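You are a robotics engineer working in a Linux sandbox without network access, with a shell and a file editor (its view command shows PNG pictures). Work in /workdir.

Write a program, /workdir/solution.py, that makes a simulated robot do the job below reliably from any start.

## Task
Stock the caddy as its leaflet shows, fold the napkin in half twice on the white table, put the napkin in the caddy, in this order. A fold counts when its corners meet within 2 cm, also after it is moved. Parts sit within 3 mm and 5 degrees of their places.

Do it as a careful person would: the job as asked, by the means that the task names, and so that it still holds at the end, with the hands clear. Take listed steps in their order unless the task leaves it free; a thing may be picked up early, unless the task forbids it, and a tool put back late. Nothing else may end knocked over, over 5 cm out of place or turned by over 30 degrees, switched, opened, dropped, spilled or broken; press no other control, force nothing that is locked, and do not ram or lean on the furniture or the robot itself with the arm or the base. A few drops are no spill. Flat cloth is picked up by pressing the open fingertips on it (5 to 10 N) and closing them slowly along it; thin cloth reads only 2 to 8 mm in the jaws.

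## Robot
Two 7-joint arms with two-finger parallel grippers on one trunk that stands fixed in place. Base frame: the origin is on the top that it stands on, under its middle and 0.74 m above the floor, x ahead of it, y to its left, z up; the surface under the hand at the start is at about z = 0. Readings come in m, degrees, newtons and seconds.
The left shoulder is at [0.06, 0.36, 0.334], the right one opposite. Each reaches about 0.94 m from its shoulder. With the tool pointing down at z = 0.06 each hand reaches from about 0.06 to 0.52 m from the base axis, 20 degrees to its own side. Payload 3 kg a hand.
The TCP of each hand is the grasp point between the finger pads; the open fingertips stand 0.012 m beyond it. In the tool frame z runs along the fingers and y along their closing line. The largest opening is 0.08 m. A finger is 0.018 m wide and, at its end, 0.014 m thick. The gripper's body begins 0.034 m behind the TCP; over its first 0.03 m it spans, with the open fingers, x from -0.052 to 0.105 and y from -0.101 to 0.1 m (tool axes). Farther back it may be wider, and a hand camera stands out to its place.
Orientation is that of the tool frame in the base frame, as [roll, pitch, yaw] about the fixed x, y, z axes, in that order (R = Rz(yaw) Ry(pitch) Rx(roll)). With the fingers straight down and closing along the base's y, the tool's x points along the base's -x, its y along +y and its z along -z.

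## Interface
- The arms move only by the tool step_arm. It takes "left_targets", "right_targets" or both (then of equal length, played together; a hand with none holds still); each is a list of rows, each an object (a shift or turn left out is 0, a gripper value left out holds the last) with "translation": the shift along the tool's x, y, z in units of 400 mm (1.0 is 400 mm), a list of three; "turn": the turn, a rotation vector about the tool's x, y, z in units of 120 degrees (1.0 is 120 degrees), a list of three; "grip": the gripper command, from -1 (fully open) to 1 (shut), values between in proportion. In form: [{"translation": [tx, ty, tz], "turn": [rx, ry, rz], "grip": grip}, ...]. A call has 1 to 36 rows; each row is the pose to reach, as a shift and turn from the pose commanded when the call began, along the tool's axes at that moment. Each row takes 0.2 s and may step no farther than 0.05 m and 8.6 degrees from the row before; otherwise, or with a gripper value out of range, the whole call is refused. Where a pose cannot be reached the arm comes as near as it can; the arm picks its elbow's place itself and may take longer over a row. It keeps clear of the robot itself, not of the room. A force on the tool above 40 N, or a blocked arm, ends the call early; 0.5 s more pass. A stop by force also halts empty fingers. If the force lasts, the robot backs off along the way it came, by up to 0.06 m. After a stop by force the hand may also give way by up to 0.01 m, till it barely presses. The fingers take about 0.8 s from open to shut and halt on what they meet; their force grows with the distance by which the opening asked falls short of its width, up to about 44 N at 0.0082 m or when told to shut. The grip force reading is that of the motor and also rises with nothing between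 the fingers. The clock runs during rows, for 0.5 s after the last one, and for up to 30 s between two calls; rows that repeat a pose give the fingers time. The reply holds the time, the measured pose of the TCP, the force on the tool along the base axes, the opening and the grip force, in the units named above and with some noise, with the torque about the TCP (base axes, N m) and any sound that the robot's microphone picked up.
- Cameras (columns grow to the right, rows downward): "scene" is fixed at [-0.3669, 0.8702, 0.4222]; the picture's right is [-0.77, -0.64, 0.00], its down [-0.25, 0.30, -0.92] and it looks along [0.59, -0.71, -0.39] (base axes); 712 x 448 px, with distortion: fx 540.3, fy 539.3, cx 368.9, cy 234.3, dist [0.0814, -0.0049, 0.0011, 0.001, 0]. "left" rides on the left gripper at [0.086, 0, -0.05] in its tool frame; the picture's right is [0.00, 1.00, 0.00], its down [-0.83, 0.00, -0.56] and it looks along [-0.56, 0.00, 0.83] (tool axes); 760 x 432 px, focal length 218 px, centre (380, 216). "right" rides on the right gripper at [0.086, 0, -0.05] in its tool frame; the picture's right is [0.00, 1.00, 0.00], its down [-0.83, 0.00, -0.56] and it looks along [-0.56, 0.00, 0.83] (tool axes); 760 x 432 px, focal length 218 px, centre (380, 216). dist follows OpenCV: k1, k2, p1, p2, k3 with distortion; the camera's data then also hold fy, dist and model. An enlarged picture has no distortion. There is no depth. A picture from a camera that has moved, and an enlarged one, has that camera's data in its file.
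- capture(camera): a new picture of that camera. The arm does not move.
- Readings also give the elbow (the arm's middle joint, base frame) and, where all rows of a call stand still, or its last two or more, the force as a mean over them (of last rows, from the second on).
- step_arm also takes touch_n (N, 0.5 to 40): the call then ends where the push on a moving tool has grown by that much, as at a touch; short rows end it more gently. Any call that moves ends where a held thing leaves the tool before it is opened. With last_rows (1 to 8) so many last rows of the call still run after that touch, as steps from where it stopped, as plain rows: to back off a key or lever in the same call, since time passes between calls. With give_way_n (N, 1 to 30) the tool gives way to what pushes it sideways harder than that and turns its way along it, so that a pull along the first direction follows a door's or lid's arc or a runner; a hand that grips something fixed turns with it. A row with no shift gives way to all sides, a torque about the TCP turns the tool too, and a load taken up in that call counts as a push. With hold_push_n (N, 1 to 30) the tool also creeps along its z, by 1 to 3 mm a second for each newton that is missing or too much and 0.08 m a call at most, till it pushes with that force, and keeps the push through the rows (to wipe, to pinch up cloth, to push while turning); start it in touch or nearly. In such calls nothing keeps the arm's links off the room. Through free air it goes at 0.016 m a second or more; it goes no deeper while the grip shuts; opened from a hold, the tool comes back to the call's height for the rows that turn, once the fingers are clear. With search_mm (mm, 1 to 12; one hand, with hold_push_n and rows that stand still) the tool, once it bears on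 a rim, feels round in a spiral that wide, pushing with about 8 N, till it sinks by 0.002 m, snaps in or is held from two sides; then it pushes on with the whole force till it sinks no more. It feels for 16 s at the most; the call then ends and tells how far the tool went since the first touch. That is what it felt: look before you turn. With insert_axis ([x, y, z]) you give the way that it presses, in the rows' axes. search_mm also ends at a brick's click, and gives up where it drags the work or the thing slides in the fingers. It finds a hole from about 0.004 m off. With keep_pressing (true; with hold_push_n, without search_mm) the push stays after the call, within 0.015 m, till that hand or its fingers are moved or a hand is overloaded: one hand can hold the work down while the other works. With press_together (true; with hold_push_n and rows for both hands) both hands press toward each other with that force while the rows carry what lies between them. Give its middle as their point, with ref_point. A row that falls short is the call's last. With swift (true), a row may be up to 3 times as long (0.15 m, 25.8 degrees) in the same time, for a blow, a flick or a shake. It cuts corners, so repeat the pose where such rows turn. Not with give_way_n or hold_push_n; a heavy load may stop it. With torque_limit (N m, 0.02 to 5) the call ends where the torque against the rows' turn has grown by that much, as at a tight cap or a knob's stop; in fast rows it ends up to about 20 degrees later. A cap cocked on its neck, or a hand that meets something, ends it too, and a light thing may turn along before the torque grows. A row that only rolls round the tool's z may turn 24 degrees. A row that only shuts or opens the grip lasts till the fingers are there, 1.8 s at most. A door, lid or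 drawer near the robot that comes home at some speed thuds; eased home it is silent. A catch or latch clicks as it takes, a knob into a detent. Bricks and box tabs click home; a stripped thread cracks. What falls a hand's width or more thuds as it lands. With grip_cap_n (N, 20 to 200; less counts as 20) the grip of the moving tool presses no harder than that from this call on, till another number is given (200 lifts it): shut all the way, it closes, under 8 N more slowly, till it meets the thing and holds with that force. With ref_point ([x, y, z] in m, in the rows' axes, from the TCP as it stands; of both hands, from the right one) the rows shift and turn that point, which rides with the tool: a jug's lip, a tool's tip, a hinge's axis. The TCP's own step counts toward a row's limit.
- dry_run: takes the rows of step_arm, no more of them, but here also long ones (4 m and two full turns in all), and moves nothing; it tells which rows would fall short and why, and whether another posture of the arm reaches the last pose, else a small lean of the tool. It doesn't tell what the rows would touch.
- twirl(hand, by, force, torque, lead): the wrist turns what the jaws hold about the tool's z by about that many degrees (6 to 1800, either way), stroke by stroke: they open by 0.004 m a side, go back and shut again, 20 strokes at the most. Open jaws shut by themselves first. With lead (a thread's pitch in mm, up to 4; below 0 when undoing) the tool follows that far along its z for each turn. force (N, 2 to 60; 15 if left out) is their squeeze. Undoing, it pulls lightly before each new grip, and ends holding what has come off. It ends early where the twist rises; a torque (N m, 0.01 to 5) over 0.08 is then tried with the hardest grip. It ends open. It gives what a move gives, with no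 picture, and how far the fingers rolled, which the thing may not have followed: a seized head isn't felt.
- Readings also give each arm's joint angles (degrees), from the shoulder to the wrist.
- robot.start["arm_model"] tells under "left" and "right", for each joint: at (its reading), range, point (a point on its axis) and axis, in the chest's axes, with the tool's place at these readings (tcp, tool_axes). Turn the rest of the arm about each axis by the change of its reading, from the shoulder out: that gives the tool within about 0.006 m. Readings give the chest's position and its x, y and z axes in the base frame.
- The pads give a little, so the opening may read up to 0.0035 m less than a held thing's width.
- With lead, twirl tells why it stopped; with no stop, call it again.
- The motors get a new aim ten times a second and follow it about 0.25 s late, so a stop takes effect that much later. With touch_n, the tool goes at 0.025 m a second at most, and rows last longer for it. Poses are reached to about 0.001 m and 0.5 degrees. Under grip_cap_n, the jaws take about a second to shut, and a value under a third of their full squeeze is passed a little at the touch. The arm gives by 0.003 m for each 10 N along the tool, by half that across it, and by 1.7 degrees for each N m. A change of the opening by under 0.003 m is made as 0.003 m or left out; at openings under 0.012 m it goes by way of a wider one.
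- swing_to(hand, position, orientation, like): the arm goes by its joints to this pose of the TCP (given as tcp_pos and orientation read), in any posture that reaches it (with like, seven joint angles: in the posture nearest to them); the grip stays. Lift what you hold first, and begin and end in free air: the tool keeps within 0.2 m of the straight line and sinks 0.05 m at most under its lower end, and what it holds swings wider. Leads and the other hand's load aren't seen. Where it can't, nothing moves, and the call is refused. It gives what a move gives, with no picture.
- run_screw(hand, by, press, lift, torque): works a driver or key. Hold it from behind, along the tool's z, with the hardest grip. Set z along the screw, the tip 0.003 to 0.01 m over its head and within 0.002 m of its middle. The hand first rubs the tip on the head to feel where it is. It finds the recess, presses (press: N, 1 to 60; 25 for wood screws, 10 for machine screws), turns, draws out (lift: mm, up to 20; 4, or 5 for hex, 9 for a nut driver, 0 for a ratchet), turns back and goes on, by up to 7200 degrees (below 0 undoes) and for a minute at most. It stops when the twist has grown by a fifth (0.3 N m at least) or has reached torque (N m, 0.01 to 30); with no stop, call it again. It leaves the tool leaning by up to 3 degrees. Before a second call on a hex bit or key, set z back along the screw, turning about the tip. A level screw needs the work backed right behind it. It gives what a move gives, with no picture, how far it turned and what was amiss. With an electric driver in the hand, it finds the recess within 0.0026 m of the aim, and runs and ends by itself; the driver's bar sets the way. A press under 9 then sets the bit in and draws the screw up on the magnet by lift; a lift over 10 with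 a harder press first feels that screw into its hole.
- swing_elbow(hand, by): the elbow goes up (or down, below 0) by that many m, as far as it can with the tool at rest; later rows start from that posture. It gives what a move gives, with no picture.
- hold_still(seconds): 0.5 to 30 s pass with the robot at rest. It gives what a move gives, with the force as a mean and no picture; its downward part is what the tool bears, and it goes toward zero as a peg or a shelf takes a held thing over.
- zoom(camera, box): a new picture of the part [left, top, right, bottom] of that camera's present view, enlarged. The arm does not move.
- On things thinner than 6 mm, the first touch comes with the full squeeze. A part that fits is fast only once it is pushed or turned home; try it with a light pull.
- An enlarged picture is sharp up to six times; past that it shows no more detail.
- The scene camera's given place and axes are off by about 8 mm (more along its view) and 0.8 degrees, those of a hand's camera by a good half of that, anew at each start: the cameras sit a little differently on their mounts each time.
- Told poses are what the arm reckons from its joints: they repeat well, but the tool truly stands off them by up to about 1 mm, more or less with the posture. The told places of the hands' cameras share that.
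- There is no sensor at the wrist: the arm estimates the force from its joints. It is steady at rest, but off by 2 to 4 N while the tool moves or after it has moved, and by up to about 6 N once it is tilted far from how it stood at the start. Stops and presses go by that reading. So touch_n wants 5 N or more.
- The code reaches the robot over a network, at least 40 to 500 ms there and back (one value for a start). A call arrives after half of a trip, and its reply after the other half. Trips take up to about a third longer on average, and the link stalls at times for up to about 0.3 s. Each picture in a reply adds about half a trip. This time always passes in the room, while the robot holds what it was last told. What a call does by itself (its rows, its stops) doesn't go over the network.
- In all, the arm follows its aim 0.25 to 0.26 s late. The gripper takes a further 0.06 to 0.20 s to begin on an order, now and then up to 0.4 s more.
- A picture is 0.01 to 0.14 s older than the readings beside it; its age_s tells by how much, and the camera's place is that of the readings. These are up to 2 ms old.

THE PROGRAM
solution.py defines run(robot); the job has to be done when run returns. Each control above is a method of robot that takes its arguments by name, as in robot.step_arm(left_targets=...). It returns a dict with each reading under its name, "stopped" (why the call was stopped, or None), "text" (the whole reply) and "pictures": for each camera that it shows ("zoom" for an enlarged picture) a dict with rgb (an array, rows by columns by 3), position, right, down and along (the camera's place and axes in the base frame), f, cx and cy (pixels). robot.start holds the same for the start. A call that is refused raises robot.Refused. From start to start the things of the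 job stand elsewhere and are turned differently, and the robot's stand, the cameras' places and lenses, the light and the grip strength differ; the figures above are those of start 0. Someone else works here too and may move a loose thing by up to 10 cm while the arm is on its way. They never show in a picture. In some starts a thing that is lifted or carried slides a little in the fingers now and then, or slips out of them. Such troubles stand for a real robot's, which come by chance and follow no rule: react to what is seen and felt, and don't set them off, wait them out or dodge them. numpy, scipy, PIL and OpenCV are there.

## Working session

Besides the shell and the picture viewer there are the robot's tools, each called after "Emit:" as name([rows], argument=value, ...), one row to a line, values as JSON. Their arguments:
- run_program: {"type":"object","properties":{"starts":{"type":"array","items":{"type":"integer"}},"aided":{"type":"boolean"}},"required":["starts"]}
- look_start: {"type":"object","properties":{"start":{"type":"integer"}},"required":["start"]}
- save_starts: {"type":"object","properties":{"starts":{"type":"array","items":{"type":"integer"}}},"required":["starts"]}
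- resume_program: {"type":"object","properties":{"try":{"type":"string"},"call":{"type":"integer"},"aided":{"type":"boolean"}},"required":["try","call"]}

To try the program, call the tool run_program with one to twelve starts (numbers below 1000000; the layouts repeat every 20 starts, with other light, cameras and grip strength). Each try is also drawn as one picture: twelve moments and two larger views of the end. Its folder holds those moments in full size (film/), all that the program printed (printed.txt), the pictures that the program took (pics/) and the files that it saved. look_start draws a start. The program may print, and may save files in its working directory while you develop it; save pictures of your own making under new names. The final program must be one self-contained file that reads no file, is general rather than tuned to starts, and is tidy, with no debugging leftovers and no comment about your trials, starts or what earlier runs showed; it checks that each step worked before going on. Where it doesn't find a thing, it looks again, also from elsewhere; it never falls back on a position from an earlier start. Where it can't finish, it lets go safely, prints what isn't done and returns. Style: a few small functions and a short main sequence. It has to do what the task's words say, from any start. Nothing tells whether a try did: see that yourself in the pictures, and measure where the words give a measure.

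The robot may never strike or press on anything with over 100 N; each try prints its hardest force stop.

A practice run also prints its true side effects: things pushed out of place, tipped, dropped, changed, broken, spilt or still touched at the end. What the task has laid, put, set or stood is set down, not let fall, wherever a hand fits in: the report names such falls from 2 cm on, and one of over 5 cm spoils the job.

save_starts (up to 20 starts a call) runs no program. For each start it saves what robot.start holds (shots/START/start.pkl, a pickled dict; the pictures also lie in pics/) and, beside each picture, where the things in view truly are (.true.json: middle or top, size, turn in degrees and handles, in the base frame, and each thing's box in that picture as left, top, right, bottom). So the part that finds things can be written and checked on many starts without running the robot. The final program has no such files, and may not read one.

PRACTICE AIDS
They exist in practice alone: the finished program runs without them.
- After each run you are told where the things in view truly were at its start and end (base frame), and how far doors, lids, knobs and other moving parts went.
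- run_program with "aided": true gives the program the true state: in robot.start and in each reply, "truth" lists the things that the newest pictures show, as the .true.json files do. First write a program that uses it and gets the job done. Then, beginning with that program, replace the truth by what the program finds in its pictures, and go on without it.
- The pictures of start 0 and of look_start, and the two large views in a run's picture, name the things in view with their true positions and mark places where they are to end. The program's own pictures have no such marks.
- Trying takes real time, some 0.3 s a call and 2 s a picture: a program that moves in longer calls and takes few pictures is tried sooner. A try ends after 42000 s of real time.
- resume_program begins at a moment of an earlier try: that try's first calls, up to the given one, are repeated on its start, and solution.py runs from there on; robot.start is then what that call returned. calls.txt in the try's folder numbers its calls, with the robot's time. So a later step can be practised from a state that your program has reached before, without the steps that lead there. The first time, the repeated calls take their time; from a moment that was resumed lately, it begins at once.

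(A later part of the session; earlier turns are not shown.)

```bash
cd /workdir && cat src/10_motion.py
```

```text
"""Stocks the table caddy as its leaflet shows, folds the napkin in half twice and lays it in the caddy."""
from collections import namedtuple
from contextlib import suppress
from itertools import product

import cv2
import numpy as np
from scipy import ndimage
from scipy.optimize import least_squares
from scipy.spatial.distance import cdist
from scipy.spatial.transform import Rotation

SIDE = {"left": 1, "right": -1}
UP = np.array([0.0, 0.0, 1.0])
WIDEST = 0.08
FLIP = Rotation.from_euler("y", 180, degrees=True)


class Trouble(Exception):
    """A step did not work."""


def at(spot, z):
    return np.array([spot[0], spot[1], z], float)


def towards(degrees):
    angle = np.radians(degrees)
    return np.stack([np.cos(angle), np.sin(angle)], -1)


def heading(vector):
    return np.degrees(np.arctan2(vector[1], vector[0]))


def length(vector):
    return np.linalg.norm(vector, axis=-1)


def wrapped(degrees, middle=0.0, period=360.0):
    return (degrees - middle + period / 2) % period - period / 2 + middle


# ---------------------------------------------------------------- arms

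class Pose(namedtuple("Pose", "x y z yaw tilt lean", defaults=(0.0, 0.0))):
    """Fingers down. Yaw 0 has the camera on the robot's side, tilt raises the camera, lean tips the hand sideways."""

    @classmethod
    def of(cls, place, turn):
        return cls(*place, *(turn * FLIP).as_euler("xyz", degrees=True)[::-1])

    @property
    def place(self):
        return np.array(self[:3])

    @property
    def spot(self):
        return np.array(self[:2])

    @property
    def turn(self):
        return Rotation.from_euler("xyz", [self.lean, self.tilt, self.yaw], degrees=True) * FLIP

    def height(self, z):
        return self._replace(z=z)

    def shifted(self, across=(0.0, 0.0), up=0.0):
        return self._replace(x=self.x + across[0], y=self.y + across[1], z=self.z + up)

    def leaning(self, bearing, angle):
        """The same place, with the wrist tipped by that angle towards the bearing."""
        tipping = Rotation.from_rotvec(at(angle * towards(bearing + 90), 0), degrees=True)
        return Pose.of(self.place, tipping * self.turn)


class Linkage:
    """One arm's kinematics, to tell beforehand what posture a move leads to."""

    def __init__(self, hand, start):
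        self.side = SIDE[hand]
        self.model = {key: np.array(value) for key, value in start["arm_model"][hand].items()}
        self.chest = np.array(start["chest position"]), np.array(start["chest axes"]).T
        self.shoulder = (self.chest[0] + self.chest[1] @ self.model["point"][0])[:2]

    def forward(self, joints):
        model, (shift, turn), axes, points = self.model, self.chest, [], []
        spins = Rotation.from_rotvec(model["axis"] * (joints - model["at"])[:, None], degrees=True).as_matrix()
        for axis, point, spin in zip(model["axis"], model["point"], spins):
            axes.append(turn @ axis)
            points.append(turn @ point + shift)
            shift, turn = shift + turn @ (point - spin @ point), turn @ spin
        return turn @ model["tcp"] + shift, turn @ model["tool_axes"].T, np.array(axes), np.array(points)

    def solve(self, joints, pose, rounds=3):
        joints, place, turn = np.array(joints, float), pose.place, pose.turn.as_matrix()
        for _ in range(rounds):
            tcp, tool, axes, points = self.forward(joints)
            miss = np.r_[place - tcp, Rotation.from_matrix(turn @ tool.T).as_rotvec()]
            slope = np.vstack([np.cross(axes, tcp - points).T, axes.T])
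            step = np.degrees(slope.T @ np.linalg.solve(slope @ slope.T + 1e-5 * np.eye(6), miss))
            joints += step / max(1.0, np.abs(step).max() / 20)
        return joints

    def middle_yaw(self, spot):
        return heading(spot - self.shoulder) + self.side * self.model["range"][6].mean()

    def unwound(self, pose):
        """The same pose with its yaw counted the way round that the wrist can turn."""
        return pose._replace(yaw=wrapped(pose.yaw, self.middle_yaw(pose.spot)))

    def easy_posture(self, pose):
        """Joint angles for a pose with the elbow straight up."""
        pose, bearing = self.unwound(pose), heading(pose.spot - self.shoulder)
        joints = np.array([-self.side * bearing, 10, 0, 120, 0, 50, self.side * (pose.yaw - bearing)])
        for _ in range(4):
            joints[0], joints[2] = joints[0] + joints[2] / 2, joints[2] / 2
            joints = self.solve(joints, pose, 5)
        return joints

    def follows(self, joints, poses, spare=0.5):
        """Whether the arm gets through the poses with its joints off their ends and its elbow tucked in."""
        low, high = self.model["range"].T
        for pose in poses:
            joints = self.solve(joints, pose)
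            tcp, _, _, points = self.forward(joints)
            if (length(tcp - pose.place) > 0.003 or min(*(joints - low), *(high - joints)) < spare
                    or self.side * (points[3][1] - self.shoulder[1]) > 0.17):
                return False
        return True


def between(routes, speed=0.2, ease=1):
    """Cuts routes of equally many poses, one for each hand, into rows. Changes of pace take ease rows."""
    routes = np.array(routes, float).swapaxes(0, 1)
    rows = [routes[0]] * (ease - 1)
    for first, last in zip(routes, routes[1:]):
        step = last - first
        count = int(max(length(step[:, :3]).max() / (0.2 * speed), length(step[:, 3:]).max() / 7.5)) + 1
        rows += [first + step * (row + 1) / count for row in range(count)]
    rows += [routes[-1]] * (ease - 1)
    rows = [np.mean(rows[row:row + ease], 0) for row in range(len(rows) - ease + 1)]
    return [[Pose(*pose) for pose in track] for track in np.swapaxes(rows, 0, 1)]


class Arms:
    """The robot's controls in base coordinates, with its newest readings."""

    def __init__(self, robot):
        self.robot = robot
        self.now = dict(robot.start)
        self.links = {hand: Linkage(hand, robot.start) for hand in SIDE}
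        self.mount = np.zeros(6)
        self.failed_spots = []

    def call(self, name, **arguments):
        try:
            reply = getattr(self.robot, name)(**arguments)
        except self.robot.Refused as refusal:
            raise Trouble(f"{name} was refused: {refusal}") from None
        self.now.update(reply)
        return reply

    def pose(self, hand):
        turn = Rotation.from_euler("xyz", self.now[hand + "_orientation"], degrees=True)
        return self.links[hand].unwound(Pose.of(self.now[hand + "_tcp_pos"], turn))

    def gap(self, hand):
        return self.now[hand + "_finger_gap"]

    def rows(self, hand, poses, gaps):
        here = self.pose(hand)
        back = here.turn.inv()
        rows = [{"translation": (back.apply(pose.place - here.place) / 0.4).tolist(),
                 "turn": ((back * pose.turn).as_rotvec(degrees=True) / 120).tolist()} for pose in poses]
        for row, gap in zip(rows, gaps):
            row["grip"] = float(np.clip(1 - 2 * gap / WIDEST, -1, 1))
        return rows

    def prepare(self, hand, track):
        """Makes sure that the arm can follow the track, if need be by raising an elbow that has drifted aside."""
        if not self.links[hand].follows(self.now[hand + "_joint angles"], track):
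            self.call("swing_elbow", hand=hand, by=0.1)
            print('   elbow',hand,np.round(self.now[hand + "_joint angles"]).astype(int).tolist()) #DEBUG
            if not self.links[hand].follows(self.now[hand + "_joint angles"], track):
                raise Trouble(f"the {hand} arm cannot make a move safely")

    def travel(self, routes, speed=0.2, ease=1, gap=None, **options):
        """Takes the hands together through their poses on straight lines."""
        if not routes:
            return None
        lines = [[self.pose(hand), *map(self.links[hand].unwound, route)] for hand, route in routes.items()]
        tracks = dict(zip(routes, between(lines, speed, ease)))
        for hand, track in tracks.items():
            self.prepare(hand, track)
        for first in range(0, len(track), 36):
            reply = self.call("step_arm", **options, **{
                hand + "_targets": self.rows(hand, track[first:first + 36], [] if gap is None else [gap])
                for hand, track in tracks.items()})
            if "out of reach" in reply["text"] or reply["stopped"] and "touch_n" not in options:
                raise Trouble(f"a move ended early: {reply['stopped'] or 'out of reach'}")
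            if reply["stopped"]:
                break
        return reply

    def move(self, hand, *route, **options):
        return self.travel({hand: route}, **options)

    def settle(self, hand, *route, **options):
        """A move that takes out what the arm falls short by at its end."""
        if len(route) > 1 or length(self.pose(hand).place - route[0].place) > 0.002:
            self.move(hand, *route, **options)
        for _ in range(2):
            if length(self.pose(hand).spot - route[-1].spot) > 0.0004:
                self.move(hand, route[-1])

    def swing(self, hand, pose):
        """Goes through free air by the joints, which also brings the elbow back up, or else on a straight line."""
        try:
            self.call("swing_to", hand=hand, position=pose.place.tolist(),
                      orientation=pose.turn.as_euler("xyz", degrees=True).tolist(),
                      like=self.links[hand].easy_posture(pose).tolist())
        except Trouble:
            self.move(hand, pose)
        if length(self.pose(hand).place - pose.place) > 0.01:
            raise Trouble(f"the {hand} arm did not get where it was sent")

    def grip(self, hands, gaps, shifts=0.0, rises=0.0, leans=0.0, **options):
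        """Works the jaws, a row for each gap, with a small move of the hand to go with each."""
        moves = np.zeros((len(gaps), 6))
        moves[:, :2], moves[:, 2], moves[:, 5] = shifts, rises, leans
        return self.call("step_arm", **options, **{
            hand + "_targets": self.rows(hand, [Pose(*pose) for pose in self.pose(hand) + moves], gaps)
            for hand in hands})
```

```bash
cd /workdir && cat src/60_cloth.py
```

```text
# ---------------------------------------------------------------- handling the napkin

# The part of the table that both hands reach, the heading along which they draw the cloth side by side,
# and the bounds that they keep to while they work on it.
BENCH, AHEAD = np.array([0.38, -0.135]), 40
BOUNDS = np.float32([(0.12, -0.2), (0.3, -0.4), (0.78, -0.4), (0.78, -0.06), (0.54, -0.045), (0.54, 0.165), (0.12, 0.165)])
BENCH_AXES = towards(np.array([AHEAD, AHEAD + 90]))
ASIDE = {"left": Pose(0.33, 0.14, 0.25, -45), "right": Pose(0.5, -0.5, 0.24, 0)}
OVERVIEW = Pose(0.51, -0.21, 0.29, 0, 30)
TURNTABLE, STRIP_MIDDLE, STRIP_BEARING = np.array([0.36, -0.175]), np.array([0.42, -0.165]), 135
SKIM, PLEAT, HANG, TAB, SHORT, STOW_TAB = 0.019, 0.049, 0.145, 0.043, 0.086, 0.043
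OPEN_HAND = hand_points(WIDEST)


def bench(ahead, left):
    return BENCH + (ahead, left) @ BENCH_AXES


def see_napkin(arms):
    arms.swing("right", OVERVIEW)
    return Napkin(Chart(look(arms, BENCH, 0.28, 0), BENCH, 0.3, 0.002))


def eased(arms, hand, grasp):
    """Near its own shoulder an arm cannot press lightly, so the wrist is tipped away from it as far as needed."""
    outward = grasp.spot - arms.links[hand].shoulder
    tilt = 280 * max(0.432 - length(outward), 0) / np.cos(np.radians(grasp.yaw - heading(outward)))
    return grasp._replace(tilt=tilt)


def clear_of_left(arms, grasp):
    """Whether the right hand and forearm would keep off the left hand."""
    left, forearm = arms.pose("left"), np.linspace(arms.links["right"].shoulder, grasp.spot)
    hands = [pose.place + pose.turn.apply(OPEN_HAND) for pose in (left, grasp)]
    return cdist(*hands).min() > 0.05 and length(forearm - left.spot).min() > 0.115


def workable(arms, hand, grasp):
    """Whether the hand has room for a pinch, at a spot where none has just failed."""
    links = arms.links[hand]
    spots = (grasp.place + grasp.turn.apply(OPEN_HAND))[:, :2]
    return (-14 < grasp.tilt < 37 and length(grasp.spot - links.shoulder) < 0.76
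            and abs(wrapped(grasp.yaw - links.middle_yaw(grasp.spot))) < 155
            and all(length(grasp.spot - spot) > 0.05 for spot in arms.failed_spots[-4:])
            and all(cv2.pointPolygonTest(BOUNDS, spot, False) > 0 for spot in spots)
            and (arms.gap("left") > 0.03 or clear_of_left(arms, grasp)))


def first_workable(arms, hand, napkin, grasps):
    grasps = (eased(arms, hand, grasp) for grasp in grasps if napkin.bears(grasp))
    return next((grasp for grasp in grasps if workable(arms, hand, grasp)), None)


def check_hold(arms, hands):
    if not all(0.0011 < arms.gap(hand) < 0.02 for hand in hands):
        raise Trouble("the napkin is not between the fingers")


def shut(arms, hands, rise=0.0):
    """Eases off the table and shuts the jaws. Where the cloth halts them early, they bite again."""
    gap = max(map(arms.gap, hands))
    arms.grip(hands, [gap, gap, gap / 2, 0], rises=rise)
    for wider in (0.004, 0.004, 0.008):
        loose = [hand for hand in hands if arms.now[hand + "_grasp_force"] < 13 or arms.gap(hand) > 0.006]
        if loose:
            print('   reshut',[(h,arms.gap(h),arms.now[h+'_grasp_force']) for h in loose]) #DEBUG
            arms.grip(loose, [max(map(arms.gap, loose)) + wider])
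            arms.grip(loose, [0])
    print('   pinch',*[(h,vu(arms.pose(h).spot),round(arms.pose(h).yaw),round(arms.pose(h).tilt),arms.gap(h),round(arms.now[h+'_grasp_force'])) for h in hands],round(arms.now['time_s'])) #DEBUG
    check_hold(arms, hands)


def straddle(step, gap):
    """The lean that puts the right fingertip so much lower than the left one."""
    return np.degrees(step / (gap + 0.014))


def stroke(arms, hands, widths, push, pinning=(0.0, 0.0), step=0.0):
    """Works the jaws through the widths with the fingertips pressed on the cloth. The pinning finger stays put."""
    gaps = np.r_[[widths[0]] * 4, np.linspace(*widths, int(np.ptp(widths) / 0.0036) + 2)]
    shifts, leans = np.outer(gaps[0] - gaps, pinning) / 2, straddle(step, gaps) - straddle(step, gaps[0])
    down = arms.pose([*hands][-1]).turn.inv().apply(-UP).tolist()
    stopped = arms.grip(hands, gaps, shifts, 0.0, leans, hold_push_n=push, insert_axis=down)["stopped"]
    if stopped and "left the tool" not in stopped:
        raise Trouble(f"a pinch ended early: {stopped}")
    return stopped


def skim(arms, grasps):
    arms.travel({hand: [grasp.height(SKIM + abs(grasp.tilt) / 10000)] for hand, grasp in grasps.items()})


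def gather(arms, grasps, wide, push=8, **options):
    """Pushes up a pleat and takes hold of it."""
    skim(arms, grasps)
    for _ in range(3):
        stopped = stroke(arms, grasps, (wide, 0.013), push, **options)
        wide = max(map(arms.gap, grasps))
        if wide < 0.022:
            break
    shut(arms, grasps, 0.0015 + 0.0003 * push * (not stopped))


def hover(arms, grasps, gap):
    if None in grasps.values():
        raise Trouble("the napkin cannot be handled where it lies")
    for hand, grasp in grasps.items():
        arms.swing(hand, grasp.height(0.13))
    arms.travel({hand: [grasp.height(0.045)] for hand, grasp in grasps.items()}, gap=gap)


def pinch(arms, grasps, **options):
    arms.failed_spots += [grasp.spot for grasp in grasps.values() if grasp]
    hover(arms, grasps, PLEAT)
    gather(arms, grasps, PLEAT, **options)
    arms.failed_spots.clear()


def lift(arms, poses):
    arms.travel({hand: [arms.pose(hand).shifted(up=0.06), pose] for hand, pose in poses.items()}, speed=0.16, ease=3)


def trail(arms, ends, bearing, steps, **options):
    """Moves the cloth along the bearing by steps that are given as distances behind and above the ends."""
    arms.travel({hand: [end.shifted(-back * towards(bearing), up) for back, up in steps]
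                 for hand, end in ends.items()}, **options)
    check_hold(arms, ends)


def lay_halves(arms, ends, bearing, hang=HANG):
    """Lays down cloth that hangs in two halves. A calm, shallow landing keeps their hems from tucking under."""
    trail(arms, ends, bearing, [(hang + 0.09, hang + 0.03)], speed=0.14, ease=3)
    landing = [(hang + 0.08, hang + 0.01), (hang - 0.03, hang - 0.03), (0.02, 0.012), (0, 0)]
    trail(arms, ends, bearing, landing, speed=0.11, ease=3)
    cz(arms,'landed') #DEBUG
    lay_over(arms, SIDE, bearing, 0.05)


def span(arms):
    return length(arms.pose("left").place - arms.pose("right").place)


def abreast(arms, middle, z, bearing, apart):
    """Where both hands get when they move as one, to face the bearing on either side of a spot."""
    turn = wrapped(bearing + 90 - heading(arms.pose("left").spot - arms.pose("right").spot))
    return {hand: Pose(*(middle + side * apart / 2 * towards(bearing + 90)), z, arms.pose(hand).yaw + turn)
            for hand, side in SIDE.items()}


def lay_taut(arms, z, releasing):
    """Pulls the cloth taut between the hands, swings its lower edge out and draws it towards the robot."""
    aloft = bench(0.085, -0.01), 0.35, AHEAD
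    lift(arms, abreast(arms, *aloft, max(span(arms) - 0.015, 0.2)))
    check_hold(arms, SIDE)
    arms.travel({hand: [pose] for hand, pose in abreast(arms, *aloft, 0.44).items()}, speed=0.02, touch_n=7)
    print('   taut %.3f'%span(arms),[round(float(arms.now[h+'_ft_force'][:2]@BENCH_AXES[1])) for h in SIDE]) #DEBUG
    apart = span(arms) - 0.007
    if "left" not in releasing:
        cz(arms,'hung'); shot(arms,'hung') #DEBUG
        arms.travel({hand: [pose] + [pose.shifted(up=0.06), pose.shifted(up=-0.06)] * 4 + [pose] * 5
                     for hand, pose in abreast(arms, *aloft, apart - 0.008).items()}, speed=0.7, swift=True)
        cz(arms,'shaken'); shot(arms,'shaken') #DEBUG
    slant = np.interp(apart, (0.305, 0.335), (0, 1))
    bearing, hang = AHEAD + 18 * slant, 0.265 - 0.05 * slant
    end = bench(0.11 * slant - 0.115, -0.167 - 0.075 * slant) + apart / 2 * towards(bearing + 90)
    landing = [(hang, hang + 0.04), (hang - 0.04, hang - 0.025), (0.02, 0.012), (0, 0)]
    trail(arms, abreast(arms, end, max(z, 0.022 + 0.03 * slant), bearing, apart), bearing + 180, landing, speed=0.18)
    lay_over(arms, releasing, bearing + 180, 0.035)
    let_go(arms, releasing)


def lay_over(arms, hands, bearing, sweep):
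    """The jaws open, and the rear finger tips the standing pleat over ahead."""
    shifts = np.outer([0.005, 0.015, 0.025, (0.015 + sweep) / 2, sweep], towards(bearing))
    arms.grip(hands, [0.02, 0.04, 0.04, 0.04, 0.04], shifts, [0, 0, 0.002, 0.008, 0.02])


def let_go(arms, hands):
    """Sets down what the hands hold and raises them."""
    holding = [hand for hand in hands if arms.gap(hand) < 0.03]
    astray = {hand: arms.pose(hand) for hand in holding if max(arms.pose(hand)[1:3]) > 0.08}
    with suppress(Trouble):
        arms.travel({hand: [pose._replace(y=min(pose.y, 0.05), z=0.06)] for hand, pose in astray.items()}, speed=0.12)
    if holding:
        arms.grip(holding, [0.04], rises=0.004)
    low = {hand: arms.pose(hand) for hand in hands if arms.pose(hand).z < 0.12}
    outward = np.clip(max([0, *((BENCH - pose.spot) @ BENCH_AXES[0] - 0.05 for pose in low.values())]), 0, 0.08)
    arms.travel({hand: [pose.height(0.05)] for hand, pose in low.items() if pose.z < 0.04})
    with suppress(Trouble):
        arms.travel({hand: [pose.shifted(up=0.04), pose.shifted(outward * BENCH_AXES[0]).height(0.15)]
                     for hand, pose in low.items()}, gap=WIDEST)


def stand_back(arms):
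    """Frees both hands and takes the left one out of the picture."""
    let_go(arms, SIDE)
    way = ASIDE["left"].spot - arms.pose("left").spot
    with suppress(Trouble):
        if span(arms) < 0.2:
            arms.move("left", arms.pose("left").shifted(0.45 * way, 0.03))
    if length(arms.pose("left").place - ASIDE["left"].place) > 0.01:
        arms.swing("left", ASIDE["left"])


def edge_grasps(hand, edges, score):
    """Pinches that close along the outline, the best first."""
    return [Pose(*(edge.spot + 0.015 * towards(edge.inward)), 0, wrapped(edge.inward, -60 * SIDE[hand], 180))
            for edge in sorted(edges, key=score, reverse=True)]


def draw_out(arms, heaped):
    """Trails the cloth over the table from the left hand. A heap first hangs, so that its lowest corner comes last."""
    yaw = AHEAD - 90
    route = [arms.pose("left").height(0.07)]
    if heaped:
        far = Pose(*bench(0.01, -0.165), 0.475, yaw).leaning(AHEAD + 90, 25)
        arms.move("left", route.pop().height(0.13), far.shifted(0.015 * BENCH_AXES[1]))
        arms.move("left", far, speed=0.01)
    route += [Pose(*bench(0.115, 0.22), 0.09, yaw), Pose(*bench(0.135, 0.27), 0.08, yaw - 20)]
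    arms.move("left", *route, speed=0.14)
    check_hold(arms, ["left"])


def first_hold(arms, napkin):
    """A corner for the left hand, the leftmost one if the cloth lies open, or else an outlying piece of hem."""
    pull = BENCH_AXES[1] * (0 if napkin.heaped else 3)
    corners = [Pose(*(tip.spot + depth * towards(tip.inward)), 0, tip.inward + turn)
               for tip in sorted(napkin.tips(), key=lambda tip: -tip.merit - tip.spot @ pull) if tip.merit > 0.2
               for depth, turn in product((0.04, 0.052), (0, 180))]
    hems = edge_grasps("left", napkin.edges(), lambda edge: edge.merit + 2 * length(edge.spot - napkin.middle))
    return first_workable(arms, "left", napkin, corners + hems)


def second_hold(arms, napkin):
    """A piece of hem by a corner next to the held one. Near the opposite corner, the halves would hang together."""
    held = arms.pose("left").spot
    farthest = min(length(napkin.outline - held).max() - 0.07, CLOTH)
    corners = [tip.spot for tip in napkin.tips() if tip.merit > 0.3 and 0.22 < length(tip.spot - held) < farthest]

    def score(edge):
        away = length(edge.spot - held)
        by_corner = any(length(edge.spot - corner) < 0.06 for corner in corners)
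        return edge.merit + 0.3 * by_corner - 5 * max(away - farthest, 0.24 - away, 0)

    edges = [edge for edge in napkin.edges() if length(edge.spot - held) > 0.215]
    return first_workable(arms, "right", napkin, edge_grasps("right", edges, score))


def take_second_hold(arms):
    """The right hand tries hems till it has one ply alone."""
    for _ in range(3):
        grasp = second_hold(arms, see_napkin(arms))
        with suppress(Trouble):
            pinch(arms, {"right": grasp})
            if arms.gap("right") < 0.0025:
                return
            arms.failed_spots.append(grasp.spot)
        let_go(arms, ["right"])
    raise Trouble("the right hand finds no bare hem")


def shake_out(arms, napkin):
    """The left hand keeps a corner while the right one takes a hem, till the cloth falls open between them."""
    arms.swing("right", ASIDE["right"])
    pinch(arms, {"left": first_hold(arms, napkin)})
    for _ in range(2):
        arms.swing("right", ASIDE["right"])
        draw_out(arms, napkin.heaped)
        arms.failed_spots.append(arms.pose("left").spot)
        take_second_hold(arms)
        lay_taut(arms, 0.05, ["right"])
        napkin = see_napkin(arms)
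        if not napkin.heaped:
            return


def slide(arms, start, end, turn):
    """The left hand presses on the napkin at one spot and slides it to another, turning it on the way."""
    grasp = Pose(*start, 0, -60 - turn / 2)
    arms.swing("right", ASIDE["right"])
    hover(arms, {"left": grasp}, 0.07)
    skim(arms, {"left": grasp})
    arms.grip(["left"], [0.07] * 5, hold_push_n=8)
    pivot = Pose(*TURNTABLE, arms.pose("left").z, grasp.yaw)
    turned = pivot._replace(yaw=grasp.yaw + turn)
    arms.move("left", pivot, turned, turned.shifted(end - TURNTABLE), speed=0.05, hold_push_n=8)
    print('   slid',vu(start),vu(end),round(turn)) #DEBUG


def bare_hems(napkin):
    """Both ends of each long side along which the checks run as they do along a hem, the clearest first."""
    hems = []
    for right, left in napkin.sides():
        merit = np.mean([napkin.weave(spot, heading(left - right))
                         for spot in napkin.nearest(np.linspace(right, left, 7)[1:-1])])
        if not napkin.heaped: print('   side',vu(right),vu(left),int(1000*length(left-right)),round(heading(left-right)-130),'%.2f'%merit) if length(left-right)>0.2 else 0 #DEBUG
        if 0.24 < length(left - right) < 0.36 and merit > 0.25:
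            hems.append((merit + length(left - right) - abs(wrapped(heading(left - right) - AHEAD - 90)) / 600, right, left))
    return [hem[1:] for hem in sorted(hems, key=lambda hem: -hem[0])]


def hem_holds(arms, napkin, right, left):
    """A pinch for each hand near the ends of a hem, provided that it faces away from the robot within reach."""
    bearing, grasps = heading(left - right), {}
    for hand, end in (("right", right), ("left", left)):
        spots = napkin.nearest(end - SIDE[hand] * np.arange(0.016, 0.08, 0.004)[:, None] * towards(bearing))
        grasps[hand] = first_workable(arms, hand, napkin, [
            Pose(*(spot + 0.034 * towards(bearing + 90)), 0, bearing - 180) for spot in spots])
    if (all(grasps.values()) and abs(wrapped(bearing - AHEAD - 80)) < 40
            and length(grasps["left"].spot - grasps["right"].spot) > max(0.205, length(left - right) - 0.08)):
        return grasps
    return None


def bring_round(arms, napkin, right, left):
    """Slides the napkin so that this hem lies at the far side of the bench."""
    middle = napkin.chart.grid.reshape(-1, 2)[ndimage.distance_transform_edt(napkin.mask).argmax()]
    ahead, aside = (middle - (left + right) / 2) @ towards(heading(left - right) - np.array([90, 0])).T
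    slide(arms, middle, bench(0.15 + ahead, aside - 0.02), wrapped(AHEAD + 90 - heading(left - right)))


def shape(napkin, ahead, across, stray, bearing=AHEAD):
    """The napkin's corners, if it lies as a rectangle with its sides in those ranges, else None."""
    corners = napkin.frame(bearing)
    sides, (least, most) = length(np.roll(corners, -1, 0) - corners), np.transpose([ahead, across] * 2)
    strays = [*length(napkin.nearest(corners) - corners),
              *(abs(cv2.pointPolygonTest(np.float32(corners), spot, True)) for spot in napkin.outline)]
    if (sides>least-0.05).all(): print('   shape',np.round(1000*sides).astype(int).tolist(),np.round(1000*np.array(strays[:4])).astype(int).tolist(),round(1000*max(strays[4:])),'dg',round(1000*float(np.diff(length(corners[:2]-corners[2:]))[0]))) #DEBUG
    return corners if np.all((least < sides) & (sides < most)) and max(strays) < stray else None


def lying(arms, *shaped):
    """Stands back and gives the napkin's corners, provided that it has that shape."""
    stand_back(arms)
    corners = shape(see_napkin(arms), *shaped)
    if corners is None:
        raise Trouble("the napkin does not lie straight")
    return corners


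def spread(arms):
    """Shakes the napkin out, then smooths it by one hem and by the opposite one till it lies square."""
    smoothed, slid = 0, False
    for _ in range(30):
        stand_back(arms)
        napkin = see_napkin(arms)
        corners = shape(napkin, (0.278, 0.335), (0.316, 0.342), 0.008 + 0.002 * smoothed)
        if smoothed >= 2 and corners is not None:
            return corners
        hems = [] if napkin.heaped or smoothed > 4 else bare_hems(napkin)
        grasps = hem_holds(arms, napkin, *hems[0]) if hems else None
        slid = bool(hems) and not grasps and not slid
        with suppress(Trouble):
            if grasps:
                pinch(arms, grasps)
                lay_taut(arms, 0.022, SIDE)
                smoothed += 1
            elif slid:
                bring_round(arms, napkin, *hems[0])
            else:
                smoothed = 0
                shake_out(arms, napkin)
    raise Trouble("the napkin would not lie open")


def crosswise(corners):
    return heading(corners[2:].sum(0) - corners[:2].sum(0))


def fold_first(arms, corners):
    """Lifted by the middles of two opposite hems, the napkin hangs in halves and is laid down so."""
    grasps = {}
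    for hand, near, far in (("right", *corners[:2]), ("left", *corners[:1:-1])):
        along, left = towards(heading(far - near) + np.array([0, 90]))
        grasp = Pose(*(far - CLOTH / 2 * along - SIDE[hand] * 0.014 * left), 0, heading(-left))
        grasps[hand] = eased(arms, hand, grasp)
    pinch(arms, grasps)
    apart = span(arms) + 0.003
    lift(arms, abreast(arms, bench(0.03, -0.025), HANG + 0.05, AHEAD, apart))
    shot(arms,'hang1') #DEBUG
    lay_halves(arms, abreast(arms, bench(-0.072, -0.022), 0.022, AHEAD, apart), AHEAD + 180)


def place_strip(arms, corners):
    """The inner ply creeps out in the second fold, so the end where it falls short goes to the right."""
    turn = wrapped(STRIP_BEARING - crosswise(corners))
    for e in (corners[:2],corners[2:]): look(arms,e.mean(0),0.1,0) #DEBUG
    slide(arms, corners.mean(0), STRIP_MIDDLE, turn - 180 * (overhang(arms, corners) > 0))


def fold_second(arms, corners):
    """Both hands take the right end by its corners and turn it over. They lean ahead, so that it falls flat."""
    left, along = towards(crosswise(corners)), towards(heading(corners[1] - corners[0]))
    near = Pose(*(corners[0] + 0.022 * along + (TAB - 0.0285) * left), 0.045, crosswise(corners) - 90, 0, 2)
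    grasps = {"right": near, "left": near.shifted(0.125 * along)._replace(tilt=33)}
    for hand in grasps:
        arms.swing(hand, grasps[hand].shifted(0.035 * SIDE[hand] * along, 0.07))
    arms.travel({hand: [grasp] for hand, grasp in grasps.items()}, gap=0.057)
    gather(arms, grasps, 0.057, pinning=left)
    cz(arms,'pinched') #DEBUG
    arcs = {}
    for hand, run in (("right", corners[3] - corners[0]), ("left", corners[2] - corners[1])):
        start = arms.pose(hand)._replace(z=0.025, lean=0)
        arcs[hand] = [start.shifted(share * (run - SHORT * left), 0.023 * share + 0.09 * rise)
                      .leaning(crosswise(corners), 30 * min(1, 1.2 * share))
                      for share, rise in towards(np.arange(30, 181, 25)) * (-0.5, 1) + (0.5, 0)]
    arms.travel(arcs, speed=0.12)
    check_hold(arms, SIDE)
    cz(arms,'down') #DEBUG
    arms.grip(SIDE, [0.015, 0.03], np.outer([0.002, 0.004], left))
    arms.travel({hand: [arms.pose(hand).shifted(0.04 * left, 0.03)] for hand in SIDE}, speed=0.1)
    cz(arms,'off') #DEBUG
    arms.travel({hand: [grasps[hand].shifted(run * 0.9).height(0.15)] for hand in SIDE}, gap=WIDEST)


def stow(arms, corners, caddy):
    """Takes the folded napkin by its open end, which keeps the corners together, and draws it low into the tray."""
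    yaw = heading(corners[1] - corners[0])
    inward = towards(yaw + 90)
    grasps = {"right": Pose(*(corners[:2].mean(0) + (STOW_TAB - 0.0285) * inward), 0, yaw, 20, straddle(0.003, 0.057))}
    hover(arms, grasps, 0.057)
    gather(arms, grasps, 0.057, pinning=inward, step=0.003)
    shot(arms,'pinch3') #DEBUG
    gate = Pose(*caddy.spot(TRAY_MIDDLE + (0, 0.17)), 0.055, caddy.angle - 8, 20)
    inside = Pose(*caddy.spot(TRAY_MIDDLE + (0, -0.01)), 0.055, caddy.angle, 20, -8)
    end = Pose(*caddy.spot(TRAY_MIDDLE + (0, -0.04)), 0.03, caddy.angle, 20, -14)
    arms.move("right", arms.pose("right").height(0.03), gate, speed=0.07)
    shot(arms,'gate') #DEBUG
    if DRY: arms.move('right',gate.height(0.025)); lay_over(arms,['right'],-90,0.025); return stand_back(arms) #DEBUG
    arms.move("right", inside, speed=0.07)
    shot(arms,'inside') #DEBUG
    arms.move("right", end, speed=0.07)
    shot(arms,'end') #DEBUG
    check_hold(arms, ["right"])
    lay_over(arms, ["right"], caddy.angle - 90, 0.025)
    arms.move("right", arms.pose("right").shifted(up=0.05), end.height(0.2))
```

```bash
cd /workdir && cat src/50_clothsight.py
```

```text
# ---------------------------------------------------------------- seeing the napkin

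CLOTH, CHECKS = 0.33, 0.029
Edge = namedtuple("Edge", "spot inward merit")


class Napkin:
    """The checked cloth as it lies in a chart. Its outline runs anticlockwise."""

    def __init__(self, chart):
        red, yellow, _ = np.moveaxis(chart.shades, 2, 0)
        self.chart, dye = chart, red - 0.6 * np.maximum(yellow, 0)
        patches, count = ndimage.label(closed(opened(dye > 0.09, 1), 10))
        checks = ndimage.sum_labels(dye > 0.5, patches, np.arange(count + 1))
        if checks[1:].max(initial=0) < 1000:
            raise Trouble("the napkin is not in sight")
        self.mask = ndimage.binary_fill_holes(patches == 1 + checks[1:].argmax())
        self.outline = chart.outline(self.mask)
        self.spots, self.shade = chart.grid[self.mask], chart.logs[self.mask][:, 1]
        self.area, self.middle = len(self.spots) * chart.step ** 2, self.spots.mean(0)
        self.heaped = self.area < 0.53 * CLOTH ** 2

    def nearest(self, spots):
        return self.outline[length(self.outline - spots[..., None, :]).argmin(-1)]

    def weave(self, spot, bearing):
        """How clearly the checks near a spot run along and across the bearing, as they do along a hem."""
        near = length(self.spots - spot) < 0.045
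        spots, shade = self.spots[near][::3], self.shade[near][::3]
        bearings = bearing + np.arange(-9, 10, 3)
        waves = [np.exp(2j * np.pi / CHECKS * spots @ towards(bearings + side).T) for side in (0, 90)]
        return np.abs((shade - shade.mean()) @ waves).min(0).max() / (len(shade) * shade.std())

    def tips(self):
        """The outline's sharp points. The merit is high at the cloth's own corners."""
        around = towards(np.arange(0, 360, 5)) * np.array([0.02, 0.028, 0.036])[:, None, None]
        covered = self.chart.read(self.mask, self.outline[:, None, None] + around)
        angles = 360 * covered.mean((1, 2))
        tips = []
        for index in np.argsort(angles)[:np.sum(angles < 150)]:
            spot, inward = self.outline[index], heading(around[covered[index]].sum(0))
            if all(length(spot - tip.spot) > 0.03 for tip in tips):
                tips.append(Edge(spot, inward, self.weave(spot, inward + 45) - abs(angles[index] - 88) / 150))
        return tips

    def edges(self):
        """Spots all along the outline. The merit is high at hems and low at folds."""
        chords = np.roll(self.outline, -30, 0) - np.roll(self.outline, 30, 0)
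        return [Edge(spot, heading(chord) + 90, self.weave(spot, heading(chord)))
                for spot, chord in zip(self.outline[::8], chords[::8])]

    def sides(self):
        """Both ends of each straight stretch of the outline, the longest first."""
        ends = cv2.approxPolyDP(np.float32(self.outline), 0.025, True)[:, 0].astype(float)
        return sorted(zip(ends, np.roll(ends, -1, 0)), key=lambda side: -length(side[1] - side[0]))

    def bears(self, grasp):
        """Whether both fingertips would stand on cloth."""
        pads = np.array(list(product((-0.007, 0.007), (-0.029, -0.02, 0.02, 0.029))))
        return self.chart.read(self.mask, grasp.spot + pads @ towards(grasp.yaw + np.array([0, 90]))).all()

    def frame(self, bearing):
        """The corners where four lines along its edges meet, anticlockwise from the near right one."""
        middle, size, angle = cv2.minAreaRect(np.float32(self.outline))
        shares = (self.outline - middle) @ towards(np.array([angle, angle + 90])).T / size
        sectors = angle + heading(shares.T)
        lines = []
        for outward in wrapped(angle, bearing, 90) + np.array([180, 270, 0, 90]):
            edge = np.float32(1000 * self.outline[np.abs(wrapped(sectors - outward)) < 40])
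            way, through = cv2.fitLine(edge, cv2.DIST_HUBER, 0, 0, 0).reshape(2, 2) / 1000
            lines.append(np.cross(at(through, 1), at(way, 0)))
        corners = np.cross(lines, np.roll(lines, -1, 0))
        return corners[:, :2] / corners[:, 2:]
```

```bash
cd /workdir && cat src/20_sight.py src/40_stock.py
```

```text
# ---------------------------------------------------------------- sight

EYE = np.array([0.086, 0.0, -0.05])
EYE_AXES = np.array([[0.0, 1.0, 0.0], [-0.827, 0.0, -0.562], [-0.562, 0.0, 0.827]])
FOCAL, FRAME = 218, np.array([760, 432])


class View:
    """A hand camera's picture. The mount is the camera's shift and turn from its told pose, in its own axes."""

    def __init__(self, picture, mount):
        self.rgb = np.asarray(picture["rgb"], np.float32)
        self.white = np.median(self.rgb[self.rgb[..., 2] >= np.percentile(self.rgb[..., 2], 85)], 0)
        self.told = np.array(picture["position"]), np.array([picture[key] for key in ("right", "down", "along")])
        self.focal, self.centre = picture["f"], np.array([picture["cx"], picture["cy"]])
        self.remount(mount)

    def remount(self, mount):
        place, axes = self.told
        self.place = place + mount[:3] @ axes
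        self.axes = Rotation.from_rotvec(mount[3:]).as_matrix() @ axes

    def pixels(self, points):
        seen = (points - self.place) @ self.axes.T
        return seen[..., :2] / np.maximum(seen[..., 2:], 1e-3) * self.focal + self.centre

    def spots(self, pixels, z):
        """Where the rays through these pixels meet a level plane."""
        rays = (pixels - self.centre) / self.focal @ self.axes[:2] + self.axes[2]
        return self.place[:2] + rays[..., :2] * ((z - self.place[2]) / rays[..., 2])[..., None]


class Chart:
    """A level plane of a view redrawn from straight above, rows along x and columns along y."""

    def __init__(self, view, middle, reach, z, step=0.001):
        self.origin, self.step = np.asarray(middle) - reach, step
        count = int(2 * reach / step) + 1
        self.grid = self.origin + step * np.dstack(np.indices((count, count)))
        pixels = view.pixels(np.dstack([self.grid, np.full((count, count), z)]))
        self.rgb = cv2.remap(view.rgb, pixels.astype(np.float32), None, cv2.INTER_LINEAR)
        self.logs = np.log((cv2.GaussianBlur(self.rgb, (0, 0), 1) + 6) / (view.white + 6))

    @property
    def shades(self):
        """Red over green, green over blue and brightness, as logarithms that are zero for white."""
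        return np.dstack([-np.diff(self.logs), self.logs[..., 1]])

    def outline(self, mask):
        contours, _ = cv2.findContours(mask.astype(np.uint8), cv2.RETR_EXTERNAL, cv2.CHAIN_APPROX_NONE)
        return self.origin + self.step * max(contours, key=cv2.contourArea)[:, 0, ::-1]

    def read(self, layer, spots):
        cells = np.clip(np.round((spots - self.origin) / self.step).astype(int), 0, len(layer) - 1)
        return layer[cells[..., 0], cells[..., 1]]


def disc(radius):
    return cv2.getStructuringElement(cv2.MORPH_ELLIPSE, (2 * radius + 1,) * 2)


def opened(mask, radius):
    return cv2.morphologyEx(mask.astype(np.uint8), cv2.MORPH_OPEN, disc(radius))


def closed(mask, radius):
    return cv2.morphologyEx(mask.astype(np.uint8), cv2.MORPH_CLOSE, disc(radius))


def look(arms, middle, reach, z):
    """The right hand's picture of a level disc, enlarged as far as that allows."""
    pose = arms.pose("right")
    rim = np.array([at(middle + reach * way, z) for way in towards(np.arange(0, 360, 15))])
    seen = (pose.turn.inv().apply(rim - pose.place) - EYE) @ EYE_AXES.T
    pixels = np.clip(seen[:, :2] / np.maximum(seen[:, 2:], 0.01) * FOCAL + FRAME / 2, 0, FRAME).round()
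    reply = arms.call("zoom", camera="right", box=[int(edge) for edge in (*pixels.min(0), *pixels.max(0))])
    return View(reply["pictures"]["zoom"], arms.mount)


# ---------------------------------------------------------------- stocking

OVER_PARTS = 0.16


def hand_points(gap):
    """Points that fill the fingers, the gripper's body, its camera and the wrist, in the tool's axes."""
    boxes = [((-0.009, 0.009), (gap / 2, gap / 2 + 0.014), (-0.01, 0.012)),
             ((-0.01, 0.01), (gap / 2, gap / 2 + 0.03), (-0.034, -0.015)),
             ((-0.03, 0.03), (0, 0.101), (-0.1, -0.034)),
             ((-0.055, -0.03), (0, 0.016), (-0.08, -0.045)),
             ((0.075, 0.11), (0, 0.016), (-0.08, -0.045)),
             ((0.03, 0.11), (0, 0.016), (-0.1, -0.07)),
             ((-0.05, 0.05), (0, 0.05), (-0.28, -0.27))]
    half = np.array([point for box in boxes
                     for point in product(*(np.linspace(*span, int(np.ptp(span) / 0.012) + 2) for span in box))])
    return np.vstack([half, half * (1, -1, 1)])


def clearance(pose, hand, caddy, standing):
    """The hand's room from the caddy and the parts. On the outer side it has to keep close over the caddy."""
    points = pose.place + pose.turn.apply(hand)
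    spots, heights = points[:, :2], points[:, 2]
    frame = np.max([caddy.beyond(spots), -caddy.beyond(spots, TRAY_SIZE, TRAY_MIDDLE), heights - CADDY_TOP], 0)
    room = [frame.min(), spots[:, 1].min() - caddy.corners[:, 1].min() + 0.045]
    for part, foot in standing.items():
        away, over = length(spots - foot[:2]), heights - foot[2]
        if length(pose.spot - foot[:2]) > 0.01:
            room += [np.maximum(away - part.radius, over - 0.65 * part.height).min(),
                     np.maximum(away - max(part.mark.radii) - 0.002, over - part.height).min()]
    return min(room)


def carrying_route(part, pick, put, standing):
    """From the grasp to above the place, no higher than it takes to pass over what stands near the way."""
    way = np.linspace(pick.spot, put.spot, 20)
    level = max(pick.z + 0.06, put.z + 0.045)
    for other, foot in standing.items():
        near = length(way - foot[:2]).min() < other.radius + part.radius + 0.015
        level = max(level, foot[2] + other.height + (part.grip_height + 0.015 if near else 0.005))
    bend = pick.shifted(0.15 * (put.spot - pick.spot)) if pick.tilt else pick
    lookout = put.z + (0.075 if part.seat == TRAY_FLOOR else 0.1)
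    return [pick.shifted(up=0.025), bend.height(level), put.height(max(level, lookout))]


def plan_transfer(links, part, source, caddy, standing, tried):
    """The roomiest and most upright way of holding the hand in which the arm can make the whole transfer."""
    hand = hand_points(part.grip_width + 0.014)
    options = []
    for tilt in (0, 5, 15, 25, 32):
        ends = [{yaw: links.unwound(Pose(*foot, yaw, tilt).shifted(up=part.grip_height)) for yaw in range(0, 360, 5)}
                for foot in (source, caddy.seat(part))]
        rooms = [{yaw: clearance(pose, hand, caddy, standing) for yaw, pose in end.items()} for end in ends]
        for yaw, spin in product(ends[0], range(-150, 181, 30)):
            pick, put = ends[0][yaw], ends[1][(yaw + spin) % 360]
            room = min(rooms[0][yaw], rooms[1][(yaw + spin) % 360], 0.01)
            strain = sum(abs(pose.yaw - heading(pose.spot - links.shoulder)) for pose in (pick, put))
            repeats = sum(abs(pick.yaw - other.yaw) < 40 and length(pick.spot - other.spot) < 0.005 for other in tried)
            if room > 0:
                options.append((tilt + abs(spin) + strain / 20 - 3000 * room + 50 * repeats, pick, put))
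    hopeless = set()
    for _, pick, put in sorted(options):
        if pick not in hopeless:
            route = [pick, *carrying_route(part, pick, put, standing), put]
            if links.follows(links.easy_posture(put), between([route[::-1]])[0], 2.5):
                return pick, put
            hopeless.add(pick)
    raise Trouble(f"there is no safe way to move the {part.name}")


def sighted(arms, mark, foot):
    """How far off its expected place a thing under the hand stands."""
    view = look(arms, foot[:2], 0.045, foot[2] + mark.height)
    found, score = pinpoint(view, mark, foot, 0.005)
    print('     sighted',np.round(1000*(found-foot)[:2],1),'%.2f/%.2f'%(score,pinpoint(view, mark, foot, 0.025)[1])) #DEBUG
    if score < max(0.17, 0.65 * pinpoint(view, mark, foot, 0.025)[1]):
        raise Trouble("something is not where it should stand")
    return (found - foot)[:2]


def holds(arms, part):
    return abs(arms.gap("right") - part.grip_width + 0.001) < 0.004


def take(arms, part, foot, pick, route):
    halfway = route[-1].shifted((pick.spot - route[-1].spot) / 2)
    arms.move("right", arms.pose("right").height(OVER_PARTS), halfway.height(OVER_PARTS), route[1],
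              gap=part.grip_width + 0.014)
    pick = pick.shifted(sighted(arms, part.mark, foot))
    arms.settle("right", pick.height(foot[2] + part.height + 0.022))
    if arms.move("right", pick, speed=0.025, touch_n=8)["stopped"] and arms.pose("right").z > pick.z + 0.003:
        raise Trouble(f"the fingers met something beside the {part.name}")
    arms.settle("right", pick)
    arms.grip(["right"], [0])
    if not holds(arms, part):
        raise Trouble(f"the {part.name} is not between the fingers")
    arms.move("right", *route[:2], route[2])


def lower_into_place(arms, part, put):
    """Lowers the part by touch. Where it meets a rim, it is lifted off and tried close by."""
    depth = (CADDY_TOP if part.seat == TRAY_FLOOR else TRAY_FLOOR + PARTS[part.hole].height) - part.seat
    ways = towards(put.yaw + np.array([0, 180, 90, 270, 45, 225, 135, 315]))
    for offset in [(0, 0), *(0.002 * ways[:4]), *(0.004 * ways)]:
        over = put.shifted(offset, depth + 0.01)
        arms.settle("right", arms.pose("right").height(over.z), over, speed=0.1)
        arms.move("right", put.shifted(offset, -0.005), speed=0.015, touch_n=6)
        print('     lowered',np.round(1000*np.array(offset),1),round(1000*(arms.pose('right').z-put.z),1)) #DEBUG
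        if not holds(arms, part):
            raise Trouble(f"the {part.name} slipped out")
        if arms.pose("right").z < put.z + 0.55 * depth:
            return
    raise Trouble(f"the {part.name} does not go into its place")


def place(arms, part, caddy, placed, put):
    if not holds(arms, part):
        raise Trouble(f"the {part.name} slipped out")
    offset = sighted(arms, *caddy.uppermost(part.hole, placed))
    lower_into_place(arms, part, put.shifted(offset))
    if part.name.endswith("cap"):
        reply = arms.grip(["right"], [0] * 8, hold_push_n=28, insert_axis=put.turn.inv().apply(-UP).tolist())
        if "snap" not in reply["text"] and arms.pose("right").z > put.z + 0.0005:
            raise Trouble(f"the {part.name} did not click")
    arms.grip(["right"], [part.grip_width + 0.012])
    arms.move("right", arms.pose("right").shifted(up=0.07))
    sighted(arms, part.mark, caddy.seat(part) + at(offset, 0))


def stock_caddy(arms):
    caddy, feet = survey(arms, [], PARTS)
    for count, part in enumerate(PARTS):
        placed, waiting = PARTS[:count], PARTS[count + 1:]
        in_hand, tried = False, []
        for tries_left in range(3, -1, -1):
            print(part.name,arms.now['time_s']) #DEBUG
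            try:
                if in_hand:
                    put = put.shifted(caddy.seat(part)[:2] - put.spot)
                    arms.move("right", put.height(arms.pose("right").z))
                else:
                    twin = min((other for other in feet if other.mark == part.mark and other not in placed),
                               key=lambda other: length(feet[other] - caddy.seat(part)))
                    feet[part], feet[twin] = feet[twin], feet[part]
                    standing = {other: feet[other] for other in waiting} | {other: caddy.seat(other) for other in placed}
                    pick, put = plan_transfer(arms.links["right"], part, feet[part], caddy, standing, tried)
                    tried.append(pick)
                    take(arms, part, feet[part], pick, carrying_route(part, pick, put, standing))
                place(arms, part, caddy, placed, put)
                break
            except Trouble:
                if not tries_left:
                    raise
                in_hand = holds(arms, part)
                arms.move("right", arms.pose("right").height(0.2))
                caddy, feet = survey(arms, placed, waiting if in_hand else [part, *waiting])
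    return caddy
```

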